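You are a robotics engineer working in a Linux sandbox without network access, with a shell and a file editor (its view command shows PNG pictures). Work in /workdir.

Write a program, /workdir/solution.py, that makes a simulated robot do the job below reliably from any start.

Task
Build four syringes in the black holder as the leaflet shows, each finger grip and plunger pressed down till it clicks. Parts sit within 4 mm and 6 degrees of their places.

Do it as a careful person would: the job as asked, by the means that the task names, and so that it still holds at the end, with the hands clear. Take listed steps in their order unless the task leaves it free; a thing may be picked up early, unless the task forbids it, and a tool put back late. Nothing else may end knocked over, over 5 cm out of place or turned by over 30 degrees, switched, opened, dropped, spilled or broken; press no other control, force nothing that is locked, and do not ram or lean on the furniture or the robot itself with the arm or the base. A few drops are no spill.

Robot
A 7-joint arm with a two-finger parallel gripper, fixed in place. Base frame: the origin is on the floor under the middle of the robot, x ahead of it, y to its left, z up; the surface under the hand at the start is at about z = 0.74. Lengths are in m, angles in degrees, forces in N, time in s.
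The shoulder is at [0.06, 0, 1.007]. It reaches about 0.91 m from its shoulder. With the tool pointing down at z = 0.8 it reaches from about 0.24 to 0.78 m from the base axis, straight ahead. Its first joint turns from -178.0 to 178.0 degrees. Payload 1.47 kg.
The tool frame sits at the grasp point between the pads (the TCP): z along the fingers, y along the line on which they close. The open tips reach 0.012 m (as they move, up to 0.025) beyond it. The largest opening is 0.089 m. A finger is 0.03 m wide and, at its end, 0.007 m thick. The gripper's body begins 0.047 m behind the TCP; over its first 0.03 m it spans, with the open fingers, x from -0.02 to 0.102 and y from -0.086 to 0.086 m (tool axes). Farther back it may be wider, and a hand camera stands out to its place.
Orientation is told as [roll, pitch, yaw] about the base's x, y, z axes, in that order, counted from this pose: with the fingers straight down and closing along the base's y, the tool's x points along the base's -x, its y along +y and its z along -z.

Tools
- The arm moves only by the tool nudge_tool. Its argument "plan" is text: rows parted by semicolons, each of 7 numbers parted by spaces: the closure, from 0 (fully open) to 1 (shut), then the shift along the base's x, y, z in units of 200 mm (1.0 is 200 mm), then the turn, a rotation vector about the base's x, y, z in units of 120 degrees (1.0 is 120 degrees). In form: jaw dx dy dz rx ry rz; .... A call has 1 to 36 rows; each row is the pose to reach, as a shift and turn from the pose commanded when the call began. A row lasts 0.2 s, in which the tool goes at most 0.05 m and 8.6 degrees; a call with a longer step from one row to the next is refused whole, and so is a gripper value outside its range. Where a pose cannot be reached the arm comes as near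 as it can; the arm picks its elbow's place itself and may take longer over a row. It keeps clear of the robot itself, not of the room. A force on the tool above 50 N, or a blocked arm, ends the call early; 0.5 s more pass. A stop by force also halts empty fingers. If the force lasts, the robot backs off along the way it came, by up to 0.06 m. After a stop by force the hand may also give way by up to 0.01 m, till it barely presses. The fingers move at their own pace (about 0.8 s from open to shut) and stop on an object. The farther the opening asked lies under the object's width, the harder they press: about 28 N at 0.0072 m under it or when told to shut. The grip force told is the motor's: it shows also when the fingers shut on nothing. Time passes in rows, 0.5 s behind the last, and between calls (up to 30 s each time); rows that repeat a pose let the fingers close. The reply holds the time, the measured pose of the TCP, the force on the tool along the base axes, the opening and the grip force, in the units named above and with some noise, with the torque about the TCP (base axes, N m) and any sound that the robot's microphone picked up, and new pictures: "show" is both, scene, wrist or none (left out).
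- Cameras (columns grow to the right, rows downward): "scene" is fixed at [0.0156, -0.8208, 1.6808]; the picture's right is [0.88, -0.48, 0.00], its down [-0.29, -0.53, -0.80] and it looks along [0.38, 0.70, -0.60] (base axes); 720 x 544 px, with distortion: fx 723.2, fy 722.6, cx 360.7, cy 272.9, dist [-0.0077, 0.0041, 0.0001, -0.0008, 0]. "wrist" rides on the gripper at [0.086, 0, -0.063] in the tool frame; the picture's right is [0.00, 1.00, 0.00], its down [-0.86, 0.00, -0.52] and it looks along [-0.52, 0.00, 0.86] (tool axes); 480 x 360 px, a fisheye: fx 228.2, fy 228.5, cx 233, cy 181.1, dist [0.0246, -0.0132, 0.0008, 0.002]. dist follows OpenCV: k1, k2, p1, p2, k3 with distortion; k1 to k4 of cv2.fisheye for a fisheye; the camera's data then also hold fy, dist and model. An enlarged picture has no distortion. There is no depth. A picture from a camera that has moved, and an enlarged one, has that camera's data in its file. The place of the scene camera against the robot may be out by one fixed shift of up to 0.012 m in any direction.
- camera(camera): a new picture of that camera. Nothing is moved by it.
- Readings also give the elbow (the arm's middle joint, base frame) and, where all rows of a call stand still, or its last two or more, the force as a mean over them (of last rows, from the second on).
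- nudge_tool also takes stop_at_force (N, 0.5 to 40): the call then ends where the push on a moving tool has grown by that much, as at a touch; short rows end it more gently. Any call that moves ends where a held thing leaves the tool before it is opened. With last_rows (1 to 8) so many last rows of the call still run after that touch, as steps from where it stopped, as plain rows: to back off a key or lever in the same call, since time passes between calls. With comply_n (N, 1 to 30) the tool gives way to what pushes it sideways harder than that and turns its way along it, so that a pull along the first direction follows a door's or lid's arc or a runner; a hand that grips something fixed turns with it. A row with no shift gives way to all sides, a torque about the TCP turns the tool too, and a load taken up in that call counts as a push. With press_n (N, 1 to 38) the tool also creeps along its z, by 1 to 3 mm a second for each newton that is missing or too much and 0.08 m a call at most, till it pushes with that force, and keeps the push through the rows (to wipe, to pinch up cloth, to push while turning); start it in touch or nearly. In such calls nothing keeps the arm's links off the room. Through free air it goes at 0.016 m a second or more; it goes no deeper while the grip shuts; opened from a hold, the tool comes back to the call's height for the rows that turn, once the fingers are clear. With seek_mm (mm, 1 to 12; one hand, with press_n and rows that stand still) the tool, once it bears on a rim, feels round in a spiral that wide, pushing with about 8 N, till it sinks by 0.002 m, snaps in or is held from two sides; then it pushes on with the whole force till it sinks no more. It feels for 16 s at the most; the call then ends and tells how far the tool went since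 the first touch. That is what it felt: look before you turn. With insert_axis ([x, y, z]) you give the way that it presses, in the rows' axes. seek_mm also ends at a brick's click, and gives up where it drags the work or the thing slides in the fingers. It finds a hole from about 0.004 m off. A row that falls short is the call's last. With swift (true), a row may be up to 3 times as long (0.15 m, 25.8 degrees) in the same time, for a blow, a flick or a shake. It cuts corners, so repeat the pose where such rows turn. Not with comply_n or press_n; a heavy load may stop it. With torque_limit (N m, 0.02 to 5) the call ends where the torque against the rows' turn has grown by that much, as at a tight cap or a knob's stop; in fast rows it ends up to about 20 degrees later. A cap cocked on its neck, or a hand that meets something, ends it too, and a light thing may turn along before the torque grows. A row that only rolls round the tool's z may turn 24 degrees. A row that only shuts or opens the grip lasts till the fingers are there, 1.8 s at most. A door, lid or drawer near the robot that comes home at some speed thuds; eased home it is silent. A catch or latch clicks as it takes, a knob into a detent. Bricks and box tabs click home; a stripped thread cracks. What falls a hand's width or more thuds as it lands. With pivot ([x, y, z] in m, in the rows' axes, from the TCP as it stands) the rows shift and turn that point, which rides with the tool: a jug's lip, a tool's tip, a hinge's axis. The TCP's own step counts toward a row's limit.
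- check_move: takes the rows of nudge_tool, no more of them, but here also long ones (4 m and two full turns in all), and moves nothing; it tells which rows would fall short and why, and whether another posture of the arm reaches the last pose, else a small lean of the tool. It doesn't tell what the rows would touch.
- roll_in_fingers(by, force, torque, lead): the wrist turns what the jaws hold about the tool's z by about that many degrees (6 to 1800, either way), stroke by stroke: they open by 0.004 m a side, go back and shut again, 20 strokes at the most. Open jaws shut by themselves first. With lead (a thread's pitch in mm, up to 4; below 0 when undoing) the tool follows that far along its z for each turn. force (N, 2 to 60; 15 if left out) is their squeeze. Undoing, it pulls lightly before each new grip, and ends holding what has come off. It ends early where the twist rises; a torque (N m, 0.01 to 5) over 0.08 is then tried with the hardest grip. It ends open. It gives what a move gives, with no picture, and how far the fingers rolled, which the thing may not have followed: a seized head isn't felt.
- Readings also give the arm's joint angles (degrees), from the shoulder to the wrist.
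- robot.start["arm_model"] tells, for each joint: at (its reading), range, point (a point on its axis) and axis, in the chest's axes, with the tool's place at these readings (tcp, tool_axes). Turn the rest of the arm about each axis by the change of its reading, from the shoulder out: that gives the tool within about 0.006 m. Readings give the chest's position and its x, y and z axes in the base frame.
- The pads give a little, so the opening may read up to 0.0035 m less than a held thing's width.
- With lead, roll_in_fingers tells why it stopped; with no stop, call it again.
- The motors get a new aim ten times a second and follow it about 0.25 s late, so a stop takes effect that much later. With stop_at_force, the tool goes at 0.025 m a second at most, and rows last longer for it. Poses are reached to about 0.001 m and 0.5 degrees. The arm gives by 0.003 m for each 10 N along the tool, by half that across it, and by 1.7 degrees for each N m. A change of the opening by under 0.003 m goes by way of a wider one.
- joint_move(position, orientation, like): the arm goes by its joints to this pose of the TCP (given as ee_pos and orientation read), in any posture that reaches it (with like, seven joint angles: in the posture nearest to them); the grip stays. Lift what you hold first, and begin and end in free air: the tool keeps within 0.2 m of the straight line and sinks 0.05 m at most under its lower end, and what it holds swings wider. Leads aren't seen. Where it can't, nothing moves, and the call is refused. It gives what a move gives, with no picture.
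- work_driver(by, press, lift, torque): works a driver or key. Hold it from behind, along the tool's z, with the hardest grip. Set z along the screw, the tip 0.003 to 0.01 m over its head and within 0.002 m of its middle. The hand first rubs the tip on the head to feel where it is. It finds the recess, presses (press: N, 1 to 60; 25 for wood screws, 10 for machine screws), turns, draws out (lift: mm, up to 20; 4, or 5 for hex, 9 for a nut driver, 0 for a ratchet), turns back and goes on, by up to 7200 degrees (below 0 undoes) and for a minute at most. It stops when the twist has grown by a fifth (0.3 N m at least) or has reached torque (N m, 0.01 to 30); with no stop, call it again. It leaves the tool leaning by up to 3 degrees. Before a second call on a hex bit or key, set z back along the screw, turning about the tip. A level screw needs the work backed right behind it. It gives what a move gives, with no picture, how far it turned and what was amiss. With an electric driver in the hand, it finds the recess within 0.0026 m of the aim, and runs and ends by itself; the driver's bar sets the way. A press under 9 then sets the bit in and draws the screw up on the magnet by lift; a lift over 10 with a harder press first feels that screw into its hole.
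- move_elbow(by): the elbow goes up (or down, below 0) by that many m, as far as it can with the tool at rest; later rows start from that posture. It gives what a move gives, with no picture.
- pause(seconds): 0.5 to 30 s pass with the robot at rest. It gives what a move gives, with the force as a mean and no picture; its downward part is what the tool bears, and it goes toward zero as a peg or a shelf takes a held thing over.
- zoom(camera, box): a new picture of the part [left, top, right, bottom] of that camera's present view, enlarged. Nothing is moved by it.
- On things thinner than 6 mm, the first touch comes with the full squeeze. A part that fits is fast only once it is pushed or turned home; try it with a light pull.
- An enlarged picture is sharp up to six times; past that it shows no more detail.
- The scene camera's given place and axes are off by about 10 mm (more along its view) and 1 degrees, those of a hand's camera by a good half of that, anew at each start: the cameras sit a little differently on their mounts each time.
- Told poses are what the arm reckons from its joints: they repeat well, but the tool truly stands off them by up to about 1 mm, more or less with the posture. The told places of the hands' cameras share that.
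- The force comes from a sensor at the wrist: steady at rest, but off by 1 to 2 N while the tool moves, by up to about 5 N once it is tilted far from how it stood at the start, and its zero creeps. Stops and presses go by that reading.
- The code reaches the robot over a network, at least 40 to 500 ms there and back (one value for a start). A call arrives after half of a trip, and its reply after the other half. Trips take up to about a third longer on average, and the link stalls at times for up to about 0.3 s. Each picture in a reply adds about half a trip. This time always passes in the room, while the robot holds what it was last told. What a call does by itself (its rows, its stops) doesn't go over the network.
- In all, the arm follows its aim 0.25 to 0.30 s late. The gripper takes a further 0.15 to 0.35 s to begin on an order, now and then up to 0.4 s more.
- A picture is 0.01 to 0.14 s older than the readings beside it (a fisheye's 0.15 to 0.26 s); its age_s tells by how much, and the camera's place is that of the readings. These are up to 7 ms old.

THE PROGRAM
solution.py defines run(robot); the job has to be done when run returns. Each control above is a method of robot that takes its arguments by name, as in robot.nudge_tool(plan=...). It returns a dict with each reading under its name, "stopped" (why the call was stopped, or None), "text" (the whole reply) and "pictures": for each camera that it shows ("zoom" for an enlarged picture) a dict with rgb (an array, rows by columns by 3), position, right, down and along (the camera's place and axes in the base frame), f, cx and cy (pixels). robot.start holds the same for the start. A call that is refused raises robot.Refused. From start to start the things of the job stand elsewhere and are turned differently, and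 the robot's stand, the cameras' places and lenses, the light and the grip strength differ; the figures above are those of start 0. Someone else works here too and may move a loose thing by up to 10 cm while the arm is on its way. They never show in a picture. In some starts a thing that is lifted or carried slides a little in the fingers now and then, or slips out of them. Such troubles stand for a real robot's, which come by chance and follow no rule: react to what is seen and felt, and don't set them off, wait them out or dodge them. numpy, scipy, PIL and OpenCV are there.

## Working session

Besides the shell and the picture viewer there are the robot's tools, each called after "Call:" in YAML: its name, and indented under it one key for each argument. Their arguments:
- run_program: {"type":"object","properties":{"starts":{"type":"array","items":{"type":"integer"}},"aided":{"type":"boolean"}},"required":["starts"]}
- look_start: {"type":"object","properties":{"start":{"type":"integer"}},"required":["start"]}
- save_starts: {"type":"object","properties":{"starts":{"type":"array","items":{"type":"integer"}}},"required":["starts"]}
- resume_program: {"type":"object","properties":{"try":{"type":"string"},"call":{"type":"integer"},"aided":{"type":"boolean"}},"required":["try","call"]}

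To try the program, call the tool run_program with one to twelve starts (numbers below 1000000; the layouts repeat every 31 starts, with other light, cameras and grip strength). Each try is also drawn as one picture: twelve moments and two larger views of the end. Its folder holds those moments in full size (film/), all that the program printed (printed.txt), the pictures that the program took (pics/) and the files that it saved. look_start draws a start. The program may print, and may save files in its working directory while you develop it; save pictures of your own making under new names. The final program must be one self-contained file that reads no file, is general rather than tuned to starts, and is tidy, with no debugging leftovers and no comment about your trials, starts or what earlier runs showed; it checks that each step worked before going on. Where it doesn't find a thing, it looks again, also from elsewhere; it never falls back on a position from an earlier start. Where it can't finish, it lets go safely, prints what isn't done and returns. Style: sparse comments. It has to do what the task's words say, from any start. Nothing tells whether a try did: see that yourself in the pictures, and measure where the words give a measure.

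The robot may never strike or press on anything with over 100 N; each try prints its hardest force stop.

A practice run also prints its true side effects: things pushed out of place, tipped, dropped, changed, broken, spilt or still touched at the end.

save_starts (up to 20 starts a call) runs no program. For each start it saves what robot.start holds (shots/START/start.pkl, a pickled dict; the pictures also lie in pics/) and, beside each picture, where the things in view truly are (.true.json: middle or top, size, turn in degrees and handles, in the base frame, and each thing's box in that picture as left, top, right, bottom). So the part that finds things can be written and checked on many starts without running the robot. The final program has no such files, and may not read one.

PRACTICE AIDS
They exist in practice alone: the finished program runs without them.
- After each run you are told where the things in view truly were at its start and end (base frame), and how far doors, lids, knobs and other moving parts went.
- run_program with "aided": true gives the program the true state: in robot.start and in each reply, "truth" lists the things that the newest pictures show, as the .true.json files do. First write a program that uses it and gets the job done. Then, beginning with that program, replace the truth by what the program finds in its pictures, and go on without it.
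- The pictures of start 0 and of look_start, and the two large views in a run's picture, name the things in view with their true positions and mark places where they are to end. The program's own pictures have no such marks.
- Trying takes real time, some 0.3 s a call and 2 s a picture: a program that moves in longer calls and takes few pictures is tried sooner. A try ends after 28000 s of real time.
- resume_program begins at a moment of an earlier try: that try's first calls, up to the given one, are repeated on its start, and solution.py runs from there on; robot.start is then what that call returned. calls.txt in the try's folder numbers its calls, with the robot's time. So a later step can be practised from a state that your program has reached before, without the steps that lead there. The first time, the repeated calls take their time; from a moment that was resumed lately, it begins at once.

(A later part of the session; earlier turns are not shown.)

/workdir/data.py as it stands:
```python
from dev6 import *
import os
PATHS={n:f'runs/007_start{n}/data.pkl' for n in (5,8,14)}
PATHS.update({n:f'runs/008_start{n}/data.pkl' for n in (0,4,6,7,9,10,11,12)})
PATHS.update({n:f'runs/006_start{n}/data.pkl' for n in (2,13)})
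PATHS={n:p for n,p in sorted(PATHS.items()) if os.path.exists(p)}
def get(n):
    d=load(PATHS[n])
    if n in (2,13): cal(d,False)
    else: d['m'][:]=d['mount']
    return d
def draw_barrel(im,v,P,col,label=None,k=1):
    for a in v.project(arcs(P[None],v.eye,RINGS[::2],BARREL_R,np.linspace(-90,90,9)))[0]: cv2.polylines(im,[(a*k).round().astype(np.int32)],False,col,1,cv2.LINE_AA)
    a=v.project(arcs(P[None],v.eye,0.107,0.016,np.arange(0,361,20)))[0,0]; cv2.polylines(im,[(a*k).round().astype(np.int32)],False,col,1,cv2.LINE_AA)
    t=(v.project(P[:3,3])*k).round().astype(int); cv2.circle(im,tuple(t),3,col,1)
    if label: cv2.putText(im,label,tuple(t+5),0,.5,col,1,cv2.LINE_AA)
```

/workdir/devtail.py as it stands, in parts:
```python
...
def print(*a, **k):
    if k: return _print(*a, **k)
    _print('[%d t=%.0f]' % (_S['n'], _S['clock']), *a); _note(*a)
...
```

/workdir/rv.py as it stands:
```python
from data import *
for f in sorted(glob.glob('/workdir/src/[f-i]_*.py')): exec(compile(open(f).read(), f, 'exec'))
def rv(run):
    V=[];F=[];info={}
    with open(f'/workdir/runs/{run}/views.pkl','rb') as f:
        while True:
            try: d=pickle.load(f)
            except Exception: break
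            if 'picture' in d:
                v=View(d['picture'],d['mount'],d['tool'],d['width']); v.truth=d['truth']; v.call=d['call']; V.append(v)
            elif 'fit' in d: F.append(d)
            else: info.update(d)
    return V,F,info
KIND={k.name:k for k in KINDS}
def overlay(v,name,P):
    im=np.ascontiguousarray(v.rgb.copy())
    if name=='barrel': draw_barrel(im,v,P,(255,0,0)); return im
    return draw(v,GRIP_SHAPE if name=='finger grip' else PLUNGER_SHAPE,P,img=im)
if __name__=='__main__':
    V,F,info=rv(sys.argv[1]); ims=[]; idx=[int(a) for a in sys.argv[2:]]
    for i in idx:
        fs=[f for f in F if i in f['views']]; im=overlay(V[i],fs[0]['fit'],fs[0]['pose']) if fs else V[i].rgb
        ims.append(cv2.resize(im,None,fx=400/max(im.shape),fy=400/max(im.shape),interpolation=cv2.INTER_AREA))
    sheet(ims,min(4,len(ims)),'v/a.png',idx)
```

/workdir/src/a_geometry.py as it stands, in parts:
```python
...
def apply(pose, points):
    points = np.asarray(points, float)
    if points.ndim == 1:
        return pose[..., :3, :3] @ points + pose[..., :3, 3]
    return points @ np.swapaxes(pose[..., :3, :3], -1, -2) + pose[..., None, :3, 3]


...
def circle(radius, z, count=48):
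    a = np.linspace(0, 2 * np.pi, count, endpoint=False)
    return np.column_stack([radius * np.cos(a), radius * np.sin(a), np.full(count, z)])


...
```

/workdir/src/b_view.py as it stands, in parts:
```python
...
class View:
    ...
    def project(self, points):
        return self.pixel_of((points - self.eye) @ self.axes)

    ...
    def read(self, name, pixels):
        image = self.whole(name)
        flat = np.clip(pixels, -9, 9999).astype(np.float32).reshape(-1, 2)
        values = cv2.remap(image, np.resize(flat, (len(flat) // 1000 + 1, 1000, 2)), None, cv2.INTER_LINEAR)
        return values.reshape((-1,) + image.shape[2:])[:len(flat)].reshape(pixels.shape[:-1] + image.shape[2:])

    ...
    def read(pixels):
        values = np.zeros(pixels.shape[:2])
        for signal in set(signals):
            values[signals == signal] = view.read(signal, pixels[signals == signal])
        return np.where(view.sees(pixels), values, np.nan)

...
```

View /workdir/v/a.png

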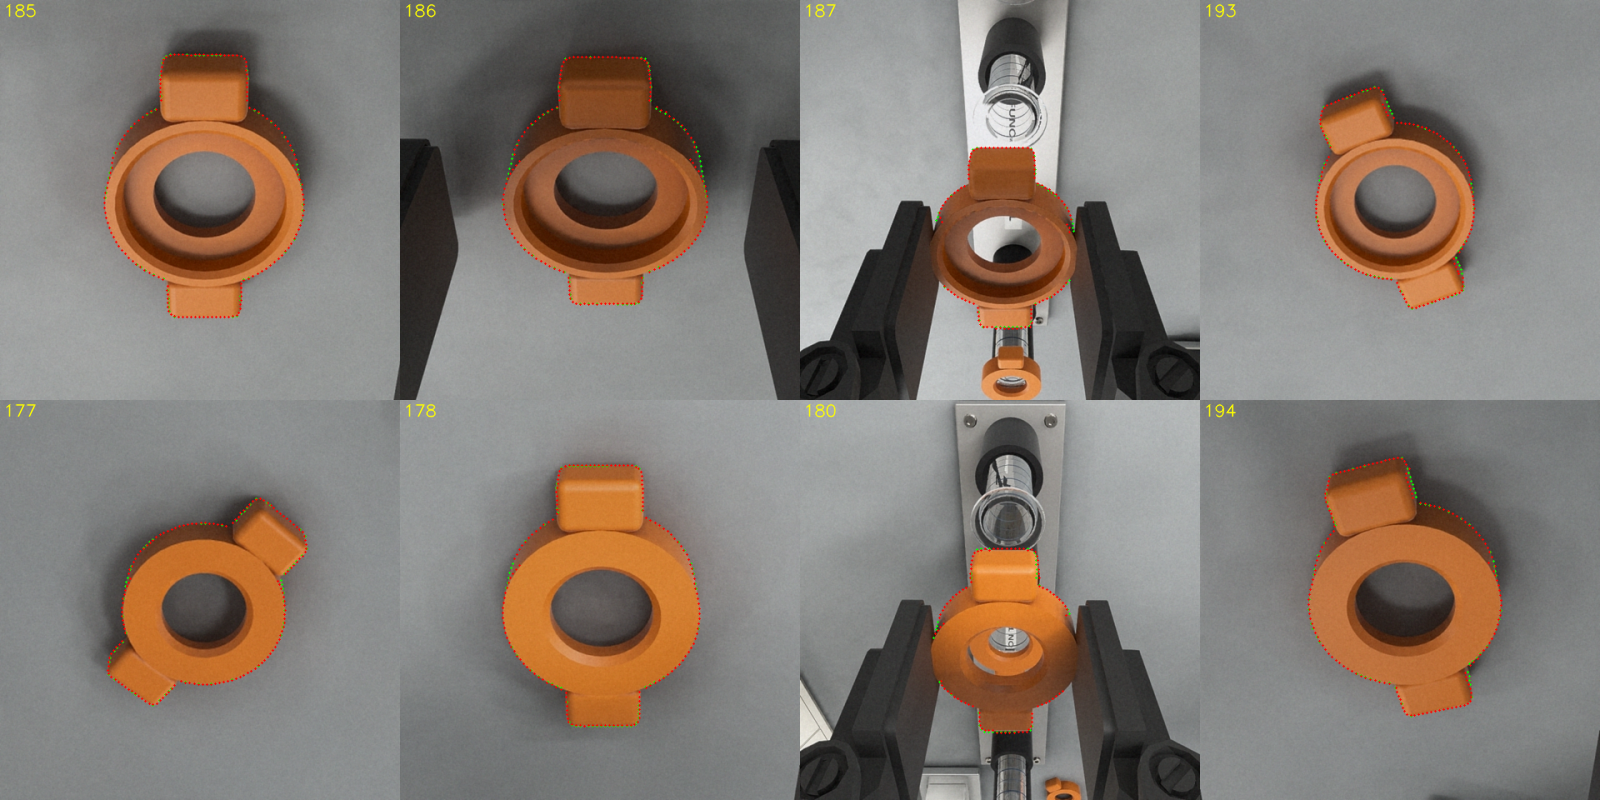

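```bash
cd /workdir && cat > dev35.py <<'EOF'
from rv import *
up=[];dn=[]
for d in sorted(glob.glob('runs/01[12]_start*')):
    V,F,info=rv(d[5:])
    for f in F:
        if f['fit']!='finger grip' or not f['ok'] or f['table'] is None or f['pose'][2,3]>0.77: continue
        v=V[f['views'][-1]]; P=f['pose']
        T=[t for t in v.truth if t['name']=='finger grip']
        t=min(T,key=lambda t:np.linalg.norm(t['centre']-P[:3,3]))
        a,b=(v.read('orange',v.project(apply(P,circle(0.0075,z)))).mean() for z in (0.0075,0.0025))
        (up if t['tilt']<90 else dn).append(a-b)
print(len(up),np.round(np.percentile(up,[0,50,95,100]),2),len(dn),np.round(np.percentile(dn,[0,5,50,100]),2))
EOF
python3 dev35.py; grep '^##' runs/012_start39/calls.log | sed -n '/INJECT drop plunger/,$p' | grep -v 'in hand\|mouth\|pushed\|finger grip' | cut -c1-210 | head -60
```

```text
205 [-0.29 -0.12 -0.02  0.03] 25 [0.05 0.15 0.26 0.41]
## [432 t=706] INJECT drop plunger 0.091
## [433 t=708] nudge_tool  | heard thud
## [434 t=710] Setback: injected.
## [454 t=724] noted plunger: [ 0.634 -0.369  0.806]* [ 0.642 -0.271  0.805]* [ 0.647 -0.219  0.806]* [ 0.57  -0.304  0.805] [ 0.57  -0.257  0.805] [ 0.65  -0.458  0.753] [ 0.626 -0.307  0.805] [ 0.644 -0.426  
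## [454 t=724] looked around for plunger
## [457 t=729]   fit plunger v[148] NO q=0.00/0.00 [ 0.5702 -0.3036  0.807 ] tilt 0.0 err [  1. -24.  12.] ttilt 0
## [460 t=737]   fit plunger v[148, 149] NO q=0.00/0.00 [ 0.5702 -0.3036  0.807 ] tilt 0.0 err [  1. -24.  12.] ttilt 0
## [463 t=740]   fit plunger v[150] NO q=0.00/0.00 [ 0.5703 -0.2566  0.807 ] tilt 0.0 err [ 1. 23. 12.] ttilt 0
## [466 t=746]   fit plunger v[150, 151] NO q=0.00/0.00 [ 0.5703 -0.2566  0.807 ] tilt 0.0 err [ 1. 23. 12.] ttilt 0
## [469 t=752]   fit plunger v[152] NO q=0.12/0.12 [ 0.6506 -0.4594  0.7528] tilt 87.5 err [ 16. -91. -54.] ttilt 0
## [473 t=764]   fit plunger v[152, 153] NO q=0.04/0.04 [ 0.6506 -0.4594  0.7528] tilt 87.5 err [ 16. -91. -54.] ttilt 0
## [476 t=768]   fit plunger v[154] NO q=0.00/0.00 [ 0.6264 -0.3074  0.807 ] tilt 0.0 err [-18. -39.  -0.] ttilt 0
## [480 t=778]   fit plunger v[154, 155] NO q=0.00/0.00 [ 0.6264 -0.3074  0.807 ] tilt 0.0 err [-18. -39.  -0.] ttilt 0
## [483 t=783]   fit plunger v[156] NO q=0.12/0.15 [ 0.6448 -0.4277  0.7511] tilt 89.9 err [ 10. -60. -56.] ttilt 0
## [487 t=793]   fit plunger v[156, 157] NO q=0.15/0.15 [ 0.6448 -0.4277  0.7511] tilt 89.9 err [ 10. -60. -56.] ttilt 0
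## [490 t=796]   fit plunger v[158] NO q=0.02/0.06 [ 0.6759 -0.2829  0.7502] tilt 88.0 err [ 32. -15. -57.] ttilt 0
## [494 t=807]   fit plunger v[158, 159] NO q=0.02/0.09 [ 0.6759 -0.2829  0.7502] tilt 88.0 err [ 32. -15. -57.] ttilt 0
## [497 t=810]   fit plunger v[160] NO q=0.00/0.10 [ 0.6678 -0.3325  0.7515] tilt 88.0 err [ 33.  35. -56.] ttilt 0
## [501 t=820]   fit plunger v[160, 161] NO q=0.08/0.09 [ 0.6678 -0.3325  0.7515] tilt 88.0 err [ 33.  35. -56.] ttilt 0
## [504 t=824]   fit plunger v[162] NO q=0.06/0.07 [ 0.5637 -0.2258  0.7521] tilt 84.7 err [ -5.  54. -43.] ttilt 0
## [507 t=830]   fit plunger v[162, 163] NO q=0.06/0.12 [ 0.5637 -0.2258  0.7521] tilt 84.7 err [ -5.  54. -43.] ttilt 0
## [523 t=866] noted plunger: [ 0.634 -0.369  0.806]* [ 0.642 -0.271  0.805]* [ 0.647 -0.219  0.806]* [ 0.564 -0.28   0.805] [ 0.68  -0.421  0.748] [ 0.649 -0.39   0.752] [ 0.61  -0.35   0.805] [ 0.709 -0.229  
## [523 t=866] surveyed again
## [526 t=874]   fit plunger v[169] NO q=0.00/0.00 [ 0.5644 -0.2803  0.807 ] tilt 0.0 err [-5. -0. 12.] ttilt 0
## [529 t=879]   fit plunger v[169, 170] NO q=0.00/0.00 [ 0.5644 -0.2803  0.807 ] tilt 0.0 err [-5. -0. 12.] ttilt 0
## [532 t=885]   fit plunger v[171] NO q=0.28/0.28 [ 0.679  -0.4195  0.7483] tilt 86.9 err [ 44. -51. -59.] ttilt 0
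## [536 t=896]   fit plunger v[171, 172] NO q=0.15/0.15 [ 0.679  -0.4195  0.7483] tilt 86.9 err [ 44. -51. -59.] ttilt 0
## [539 t=899]   fit plunger v[173] NO q=0.03/0.05 [ 0.6505 -0.3916  0.7522] tilt 88.1 err [ 15. -24. -55.] ttilt 0
## [543 t=910]   fit plunger v[173, 174] NO q=0.05/0.05 [ 0.6505 -0.3916  0.7522] tilt 88.1 err [ 15. -24. -55.] ttilt 0
## [546 t=913]   fit plunger v[175] NO q=0.00/0.00 [ 0.6104 -0.3505  0.807 ] tilt 0.0 err [-25.  18.  -0.] ttilt 0
## [550 t=923]   fit plunger v[175, 176] NO q=0.00/0.00 [ 0.6104 -0.3505  0.807 ] tilt 0.0 err [-25.  18.  -0.] ttilt 0
## [553 t=928]   fit plunger v[177] NO q=0.06/0.07 [ 0.7075 -0.2292  0.7528] tilt 86.0 err [ 59. -11. -54.] ttilt 0
## [557 t=939]   fit plunger v[177, 178] NO q=0.05/0.05 [ 0.7075 -0.2292  0.7528] tilt 86.0 err [ 59. -11. -54.] ttilt 0
## [560 t=942]   fit plunger v[179] NO q=0.05/0.05 [ 0.6759 -0.2456  0.7517] tilt 90.3 err [ 32.  22. -55.] ttilt 0
## [564 t=952]   fit plunger v[179, 180] NO q=0.07/0.08 [ 0.6759 -0.2456  0.7517] tilt 90.3 err [ 32.  22. -55.] ttilt 0
## [567 t=956]   fit plunger v[181] NO q=0.10/0.15 [ 0.7037 -0.2874  0.7512] tilt 87.9 err [ 60. -19. -56.] ttilt 0
## [571 t=968]   fit plunger v[181, 182] NO q=0.05/0.05 [ 0.7037 -0.2874  0.7512] tilt 87.9 err [ 60. -19. -56.] ttilt 0
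## [574 t=971]   fit plunger v[183] NO q=0.10/0.22 [ 0.6719 -0.2855  0.7525] tilt 86.7 err [ 28. -18. -54.] ttilt 0
## [578 t=982]   fit plunger v[183, 184] NO q=0.08/0.08 [ 0.6719 -0.2855  0.7525] tilt 86.7 err [ 28. -18. -54.] ttilt 0
## [583 t=991]   fit plunger v[185] ok q=1.00/1.00 [ 0.6339 -0.3692  0.8086] tilt 0.0 err [-1. -1.  2.] ttilt 0
## [586 t=995]   fit plunger v[186] ok q=0.81/0.82 [ 0.6339 -0.3693  0.8085] tilt 0.1 err [-1. -1.  2.] ttilt 0
## [588 t=998] PICKED plunger swing -15.0 roll 0.0 at [-28.1   0.  116.7] w 25/45 width 0.0249 q [-17.  45. -17.  72.  -2.  60.  72.]
## [592 t=1006]   fit plunger v[187] ok q=1.00/1.00 [ 0.5351 -0.103   0.9534] tilt 0.8 err [-1. -1. -1.] ttilt 1
## [593 t=1008] INJECT plunger left high
## [598 t=1016]   fit plunger v[188] ok q=0.28/1.00 [ 0.5369 -0.1032  0.8308] tilt 0.0 err [-1. -1. -0.] ttilt 0
## [598 t=1016] CONFIRM plunger -0.160 sure True clicked False astray 0.2 mm 1.8 deg
## [602 t=1025]   fit plunger v[189] ok q=0.90/0.90 [ 0.5377 -0.103   0.8317] tilt 0.0 err [-0. -1.  1.] ttilt 0
## [605 t=1030]   fit plunger v[190] ok q=0.90/0.91 [ 0.5378 -0.1031  0.8313] tilt 0.1 err [-0. -1.  0.] ttilt 0
## [607 t=1033] PICKED plunger swing -0.0 roll 0.0 at [  0.    0.  120.4] w 25/45 width 0.0249 q [  -5.    8.   -8.  119.    1.   53. -110.]
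## [613 t=1040]   fit plunger v[191] ok q=0.92/0.92 [ 0.5369 -0.1027  0.8311] tilt 0.1 err [-1. -1.  1.] ttilt 0
## [613 t=1040] CONFIRM plunger -0.160 sure True clicked True astray 0.2 mm 1.9 deg
## [613 t=1040] CORRECTED plunger astray 0.2 mm 1.9 deg
## [629 t=1073] noted plunger: [ 0.642 -0.271  0.805]* [ 0.647 -0.219  0.806]* [ 0.563 -0.281  0.805] [ 0.539 -0.103  0.805] [ 0.613 -0.232  0.805] [ 0.675 -0.317  0.753] [ 0.594 -0.33   0.752] [ 0.597 -0.472  
## [629 t=1073] surveyed again
## [632 t=1082]   fit plunger v[197] ok q=0.76/0.77 [ 0.5588 -0.2878  0.8043] tilt 0.3 err [-10.  -8.   9.] ttilt 0
## [637 t=1089]   fit plunger v[198] ok q=0.72/0.72 [ 0.6428 -0.2702  0.8084] tilt 0.3 err [-1. -2.  1.] ttilt 0
## [640 t=1093]   fit plunger v[199] ok q=0.74/0.74 [ 0.6429 -0.2695  0.8077] tilt 0.4 err [-1. -1.  1.] ttilt 0
## [642 t=1096] PICKED plunger swing -0.0 roll 0.0 at [  0.    0.  120.4] w 25/45 width 0.0249 q [ -7.  42. -25.  77.  19.  66.  60.]
## [646 t=1104]   fit plunger v[200] ok q=0.95/0.95 [0.5355 0.2165 0.9549] tilt 0.3 err [-0. -0.  1.] ttilt 0
## [653 t=1117]   fit plunger v[201] ok q=0.89/0.89 [0.5375 0.2168 0.8312] tilt 0.3 err [-0. -1.  1.] ttilt 0
```

```bash
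cd /workdir && cat > dev36.py <<'EOF'
from rv import *
for run,calls in (('012_start37',(100,125,230,790)),('012_start40',(100,120,270,445))):
    V,F,info=rv(run)
    for c in calls:
        T={}
        for v in V:
            if c<=v.call<c+14:
                for t in v.truth:
                    if t['name']=='glass barrel': T[tuple(np.round(t['centre'],3))]=(t['tilt'],t.get('turn'))
        print(run,c,[(list(map(float,k)),x[0]) for k,x in T.items()])
EOF
python3 dev36.py; for s in 37 40; do grep '^##' runs/012_start$s/calls.log | sed -n '/INJECT drop barrel/,/INJECT drop finger/p' | grep 'noted\|ok q\|ASIDE' | sed 's/\[ /[/g; s/  */ /g' | cut -c1-250 | head -24; done
```

```text
012_start37 100 [([0.579, 0.521, 0.793], 0), ([0.445, 0.208, 0.793], 0), ([0.633, 0.524, 0.793], 0), ([0.561, 0.13, 0.759], 90)]
012_start37 125 [([0.579, 0.521, 0.793], 0), ([0.445, 0.208, 0.793], 0), ([0.633, 0.524, 0.793], 0), ([0.561, 0.13, 0.759], 90)]
012_start37 230 [([0.579, 0.521, 0.793], 0), ([0.445, 0.208, 0.793], 0), ([0.633, 0.524, 0.793], 0), ([0.561, 0.13, 0.759], 90)]
012_start37 790 [([0.579, 0.521, 0.793], 0), ([0.445, 0.208, 0.793], 0), ([0.633, 0.524, 0.793], 0), ([0.561, 0.13, 0.759], 90)]
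012_start40 100 [([0.65, 0.127, 0.793], 0), ([0.475, 0.361, 0.793], 0), ([0.532, 0.34, 0.793], 0), ([0.541, 0.06, 0.759], 90)]
012_start40 120 [([0.65, 0.127, 0.793], 0), ([0.475, 0.361, 0.793], 0), ([0.532, 0.34, 0.793], 0), ([0.541, 0.06, 0.759], 90)]
012_start40 270 [([0.65, 0.127, 0.793], 0), ([0.475, 0.361, 0.793], 0), ([0.532, 0.34, 0.793], 0), ([0.541, 0.06, 0.759], 90)]
012_start40 445 [([0.65, 0.127, 0.793], 0), ([0.475, 0.361, 0.793], 0), ([0.538, 0.218, 0.802], 0), ([0.541, 0.06, 0.759], 90)]
## [119 t=188] noted barrel: [0.562 0.13 0.759]* [0.581 0.521 0.794]* [0.635 0.524 0.794]* [0.447 0.208 0.794] [0.54 0.055 0.796] [0.542 0.049 0.766]
## [220 t=299] noted barrel: [0.562 0.13 0.759]* [0.581 0.521 0.794]* [0.635 0.524 0.794]* [0.446 0.21 0.795] [0.578 0.496 0.81 ] [0.857 -0.247 0.77 ] [0.9 -0.11 0.767] [0.907 -0.086 0.754] [0.784 -0.305 0.759] [0.839 -0.298 0.753] [0.659 0.128 0.784
## [236 t=363] fit barrel v[132, 133] ok q=0.10/0.47 [0.581 0.5211 0.7936] tilt 0.3 err [2. 0. 1.] ttilt 0
## [360 t=533] noted barrel: [0.562 0.13 0.759]* [0.581 0.521 0.794]* [0.635 0.524 0.794]* [0.447 0.21 0.796] [0.832 -0.153 0.783] [0.805 -0.306 0.78 ] [0.667 0.099 0.772] [0.656 0.116 0.779] [0.911 0.098 0.758] [0.627 0.48 0.799] [0.738 0.232 0.756]
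## [508 t=809] noted barrel: [0.562 0.13 0.759]* [0.581 0.521 0.794]* [0.635 0.524 0.794]* [0.446 0.21 0.795] [0.88 -0.197 0.764] [0.667 0.099 0.773] [0.664 0.239 0.764] [0.931 -0.065 0.761] [0.772 -0.282 0.753] [0.89 -0.307 0.756] [0.82 -0.299 0.771
## [644 t=1040] noted barrel: [0.562 0.13 0.759]* [0.581 0.521 0.794]* [0.635 0.524 0.794]* [0.446 0.209 0.795] [0.81 -0.3 0.774] [0.664 0.1 0.774] [0.915 0.34 0.787] [0.682 0.213 0.795] [0.772 -0.384 0.762] [0.807 0.539 0.779] [0.663 0.241 0.764]
## [779 t=1274] noted barrel: [0.562 0.13 0.759]* [0.581 0.521 0.794]* [0.635 0.524 0.794]* [0.447 0.21 0.796] [0.446 0.194 0.804] [0.586 0.14 0.762] [0.812 -0.299 0.776] [0.669 -0.354 0.763] [0.718 -0.244 0.755] [0.689 0.119 0.773] [0.731 -0.225 0.7
## [794 t=1331] fit barrel v[448, 449] ok q=0.43/0.45 [0.4468 0.2079 0.7934] tilt 0.5 err [2. -0. 0.] ttilt 0
## [799 t=1343] fit barrel v[450] ok q=0.66/0.68 [0.5813 0.521 0.7935] tilt 0.3 err [2. 0. 1.] ttilt 0
## [802 t=1349] fit barrel v[451] ok q=0.87/0.87 [0.581 0.5208 0.7936] tilt 0.2 err [2. -0. 1.] ttilt 0
## [809 t=1363] fit barrel v[452] ok q=0.79/0.79 [0.5399 -0.1016 0.8983] tilt 0.1 err [2. -1. 0.] ttilt 0
## [822 t=1388] fit barrel v[454] ok q=1.01/1.01 [0.633 0.5238 0.7946] tilt 0.7 err [0. -0. 2.] ttilt 0
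## [825 t=1393] fit barrel v[455] ok q=0.90/0.90 [0.6342 0.524 0.7932] tilt 0.3 err [1. -0. 0.] ttilt 0
## [832 t=1407] fit barrel v[456] ok q=0.62/0.65 [0.5404 -0.036 0.8978] tilt 0.6 err [1. 0. -0.] ttilt 0
## [844 t=1436] fit barrel v[458] ok q=0.87/0.87 [0.4466 0.2075 0.7939] tilt 0.1 err [2. -0. 1.] ttilt 0
## [847 t=1441] fit barrel v[459] ok q=0.97/0.97 [0.447 0.207 0.7945] tilt 0.3 err [2. -1. 1.] ttilt 0
## [854 t=1453] fit barrel v[460] ok q=0.89/0.89 [0.5409 0.2178 0.8979] tilt 0.6 err [3. 1. 1.] ttilt 1
## [866 t=1473] fit barrel v[462] ok q=0.92/0.92 [0.5635 0.1304 0.7607] tilt 89.6 err [2. 0. 2.] ttilt 90
## [869 t=1477] fit barrel v[463] ok q=0.84/0.84 [0.5629 0.1304 0.76 ] tilt 90.1 err [2. 0. 1.] ttilt 90
## [876 t=1492] fit barrel v[464] ok q=0.94/0.94 [0.3506 -0.2514 0.7836] tilt 86.9 err [1. -1. 2.] ttilt 87
## [881 t=1500] ASIDE barrel
## [887 t=1510] fit barrel v[465, 466] ok q=0.88/0.88 [0.3546 -0.2519 0.753 ] tilt 87.9 err [2. 0. -0.] ttilt 88
## [892 t=1521] fit barrel v[467] ok q=0.96/0.96 [0.3545 -0.2523 0.7532] tilt 87.0 err [1. -0. 0.] ttilt 88
## [895 t=1526] fit barrel v[468] ok q=0.95/0.95 [0.3538 -0.2516 0.7529] tilt 87.4 err [1. 0. -0.] ttilt 88
## [114 t=195] noted barrel: [0.54 0.059 0.759]* [0.531 0.339 0.794]* [0.474 0.36 0.794]* [0.703 0.177 0.767] [0.649 0.126 0.793] [0.716 0.149 0.754] [0.769 0.002 0.769] [0.76 0.089 0.774] [0.743 0.212 0.795] [0.734 0.283 0.793] [0.746 0.159 0.782]
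## [266 t=470] noted barrel: [0.54 0.059 0.759]* [0.531 0.339 0.794]* [0.474 0.36 0.794]* [0.648 0.127 0.795] [0.471 0.344 0.806] [0.561 0.339 0.789] [0.698 0.182 0.777] [0.806 -0.298 0.778] [0.671 0.172 0.778] [0.926 0.078 0.76 ] [0.712 0.174 0.763]
## [355 t=754] fit barrel v[160] ok q=1.01/1.01 [0.531 0.3394 0.7943] tilt 0.2 err [-1. -1. 1.] ttilt 0
## [358 t=759] fit barrel v[161] ok q=1.06/1.06 [0.531 0.3394 0.7942] tilt 0.1 err [-1. -1. 1.] ttilt 0
## [365 t=774] fit barrel v[162] ok q=0.99/0.99 [0.5367 0.2167 0.897 ] tilt 0.1 err [-0. -0. -0.] ttilt 0
## [441 t=845] noted barrel: [0.54 0.059 0.759]* [0.474 0.36 0.794]* [0.648 0.126 0.794] [0.469 0.338 0.809] [0.542 0.232 0.792] [0.688 0.18 0.782] [0.842 -0.242 0.779] [0.799 -0.311 0.781] [0.932 0.046 0.76 ]
## [448 t=882] fit barrel v[221, 222] ok q=1.07/1.07 [0.6488 0.1262 0.7935] tilt 0.2 err [-1. -1. 1.] ttilt 0
## [453 t=893] fit barrel v[223] ok q=1.10/1.10 [0.4745 0.3602 0.794 ] tilt 0.1 err [-0. -1. 1.] ttilt 0
## [456 t=898] fit barrel v[224] ok q=1.16/1.16 [0.4749 0.3603 0.7939] tilt 0.1 err [-0. -1. 1.] ttilt 0
## [463 t=913] fit barrel v[225] ok q=0.96/0.96 [0.5369 -0.1033 0.8977] tilt 0.8 err [-0. -1. 1.] ttilt 1
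## [475 t=937] fit barrel v[227] ok q=1.12/1.12 [0.649 0.1265 0.794 ] tilt 0.2 err [-1. -1. 1.] ttilt 0
## [478 t=942] fit barrel v[228] ok q=1.21/1.21 [0.6489 0.1269 0.7943] tilt 0.1 err [-1. -0. 1.] ttilt 0
## [485 t=958] fit barrel v[229] ok q=0.93/0.93 [0.5365 -0.0385 0.8966] tilt 0.7 err [-0. -0. -0.] ttilt 0
## [497 t=982] fit barrel v[231] ok q=1.15/1.15 [0.5414 0.0593 0.7604] tilt 90.1 err [0. -1. 1.] ttilt 90
## [500 t=987] fit barrel v[232] ok q=1.07/1.07 [0.5408 0.0595 0.7599] tilt 90.3 err [-0. -0. 1.] ttilt 90
## [507 t=1006] fit barrel v[233] ok q=0.98/0.98 [0.2877 0.3166 0.7832] tilt 86.7 err [-0. -1. 0.] ttilt 87
## [512 t=1016] ASIDE barrel
## [518 t=1027] fit barrel v[234, 235] ok q=0.96/0.96 [0.2852 0.3169 0.7529] tilt 87.6 err [-1. -1. -0.] ttilt 88
## [522 t=1038] fit barrel v[236] ok q=0.98/0.98 [0.2852 0.3171 0.7526] tilt 88.2 err [-1. -1. -0.] ttilt 88
## [525 t=1043] fit barrel v[237] ok q=1.03/1.03 [0.2854 0.3167 0.7524] tilt 86.4 err [-1. -1. -1.] ttilt 88
## [533 t=1061] fit barrel v[238] ok q=0.91/0.91 [0.5366 0.1521 0.8976] tilt 1.5 err [-0. 0. -0.] ttilt 1
## [546 t=1087] fit finger grip v[241] ok q=0.97/0.97 [0.6558 0.1709 0.7464] tilt 1.3 err [-0. -1. 1.] ttilt 0
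## [549 t=1092] fit finger grip v[242] ok q=1.00/1.00 [0.3759 0.1283 0.7465] tilt 1.4 err [-0. -1. 2.] ttilt 0
## [552 t=1096] fit finger grip v[243] ok q=0.99/0.99 [0.416 0.2109 0.746 ] tilt 1.0 err [-1. -1. 1.] ttilt 0
```

```bash
cd /workdir && grep '^##' runs/012_start37/calls.log | grep 'fit barrel' | grep '\[0.44\|\[ 0.44' | cut -c1-150 | head -14; grep '^##' runs/012_start40/calls.log | grep 'fit barrel' | grep '\[0.64\|\[ 0.64\|\[0.65' | cut -c1-150 | head -9
```

```text
## [125 t=204]   fit barrel v[58, 59] NO q=0.15/0.15 [0.4473 0.2083 0.7939] tilt 0.2 err [2. 0. 1.] ttilt 0
## [129 t=215]   fit barrel v[58, 59, 60] NO q=0.15/0.15 [0.4473 0.2083 0.7939] tilt 0.2 err [2. 0. 1.] ttilt 0
## [226 t=333]   fit barrel v[129, 130] NO q=0.15/0.16 [0.4462 0.2096 0.7955] tilt 0.5 err [1. 2. 2.] ttilt 0
## [229 t=341]   fit barrel v[129, 130, 131] NO q=0.15/0.15 [0.4462 0.2096 0.7955] tilt 0.5 err [1. 2. 2.] ttilt 0
## [366 t=569]   fit barrel v[209, 210] NO q=0.16/0.16 [0.447  0.2096 0.7955] tilt 0.4 err [2. 2. 3.] ttilt 0
## [369 t=578]   fit barrel v[209, 210, 211] NO q=0.16/0.16 [0.447  0.2096 0.7955] tilt 0.4 err [2. 2. 3.] ttilt 0
## [514 t=845]   fit barrel v[290, 291] NO q=0.15/0.19 [0.4462 0.2096 0.7948] tilt 0.2 err [1. 2. 2.] ttilt 0
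## [517 t=854]   fit barrel v[290, 291, 292] NO q=0.15/0.15 [0.4462 0.2096 0.7948] tilt 0.2 err [1. 2. 2.] ttilt 0
## [650 t=1074]   fit barrel v[367, 368] NO q=0.16/0.16 [0.4463 0.2091 0.7947] tilt 0.5 err [1. 1. 2.] ttilt 0
## [653 t=1082]   fit barrel v[367, 368, 369] NO q=0.15/0.15 [0.4463 0.2091 0.7947] tilt 0.5 err [1. 1. 2.] ttilt 0
## [785 t=1309]   fit barrel v[445, 446] NO q=0.15/0.16 [0.4467 0.2096 0.7957] tilt 0.5 err [2. 2. 3.] ttilt 0
## [788 t=1317]   fit barrel v[445, 446, 447] NO q=0.15/0.15 [0.4467 0.2096 0.7957] tilt 0.5 err [2. 2. 3.] ttilt 0
## [794 t=1331]   fit barrel v[448, 449] ok q=0.43/0.45 [0.4468 0.2079 0.7934] tilt 0.5 err [ 2. -0.  0.] ttilt 0
## [844 t=1436]   fit barrel v[458] ok q=0.87/0.87 [0.4466 0.2075 0.7939] tilt 0.1 err [ 2. -0.  1.] ttilt 0
## [61 t=113]   fit barrel v[31, 32] ok q=1.08/1.08 [0.6593 0.1287 0.7936] tilt 0.2 err [-1. -1.  1.] ttilt 0
## [84 t=160]   fit barrel v[39] ok q=0.96/0.96 [0.6592 0.1286 0.7936] tilt 0.4 err [-1. -1.  1.] ttilt 0
## [87 t=165]   fit barrel v[40] ok q=1.12/1.12 [0.6592 0.1282 0.794 ] tilt 0.2 err [-1. -2.  1.] ttilt 0
## [131 t=248]   fit barrel v[58, 59] NO q=0.12/0.15 [0.6491 0.1264 0.7932] tilt 0.1 err [-1. -1.  0.] ttilt 0
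## [134 t=258]   fit barrel v[58, 59, 60] NO q=0.12/0.12 [0.6491 0.1264 0.7932] tilt 0.1 err [-1. -1.  0.] ttilt 0
## [273 t=509]   fit barrel v[136, 137] NO q=0.13/0.13 [0.6479 0.1268 0.7952] tilt 0.4 err [-2. -0.  2.] ttilt 0
## [276 t=516]   fit barrel v[136, 137, 138] NO q=0.13/0.13 [0.6479 0.1268 0.7952] tilt 0.4 err [-2. -0.  2.] ttilt 0
## [448 t=882]   fit barrel v[221, 222] ok q=1.07/1.07 [0.6488 0.1262 0.7935] tilt 0.2 err [-1. -1.  1.] ttilt 0
## [475 t=937]   fit barrel v[227] ok q=1.12/1.12 [0.649  0.1265 0.794 ] tilt 0.2 err [-1. -1.  1.] ttilt 0
```

```bash
cd /workdir && python3 rv.py 012_start37 58 59 60 448 129 130 131 449
```

```text
(no output)
```

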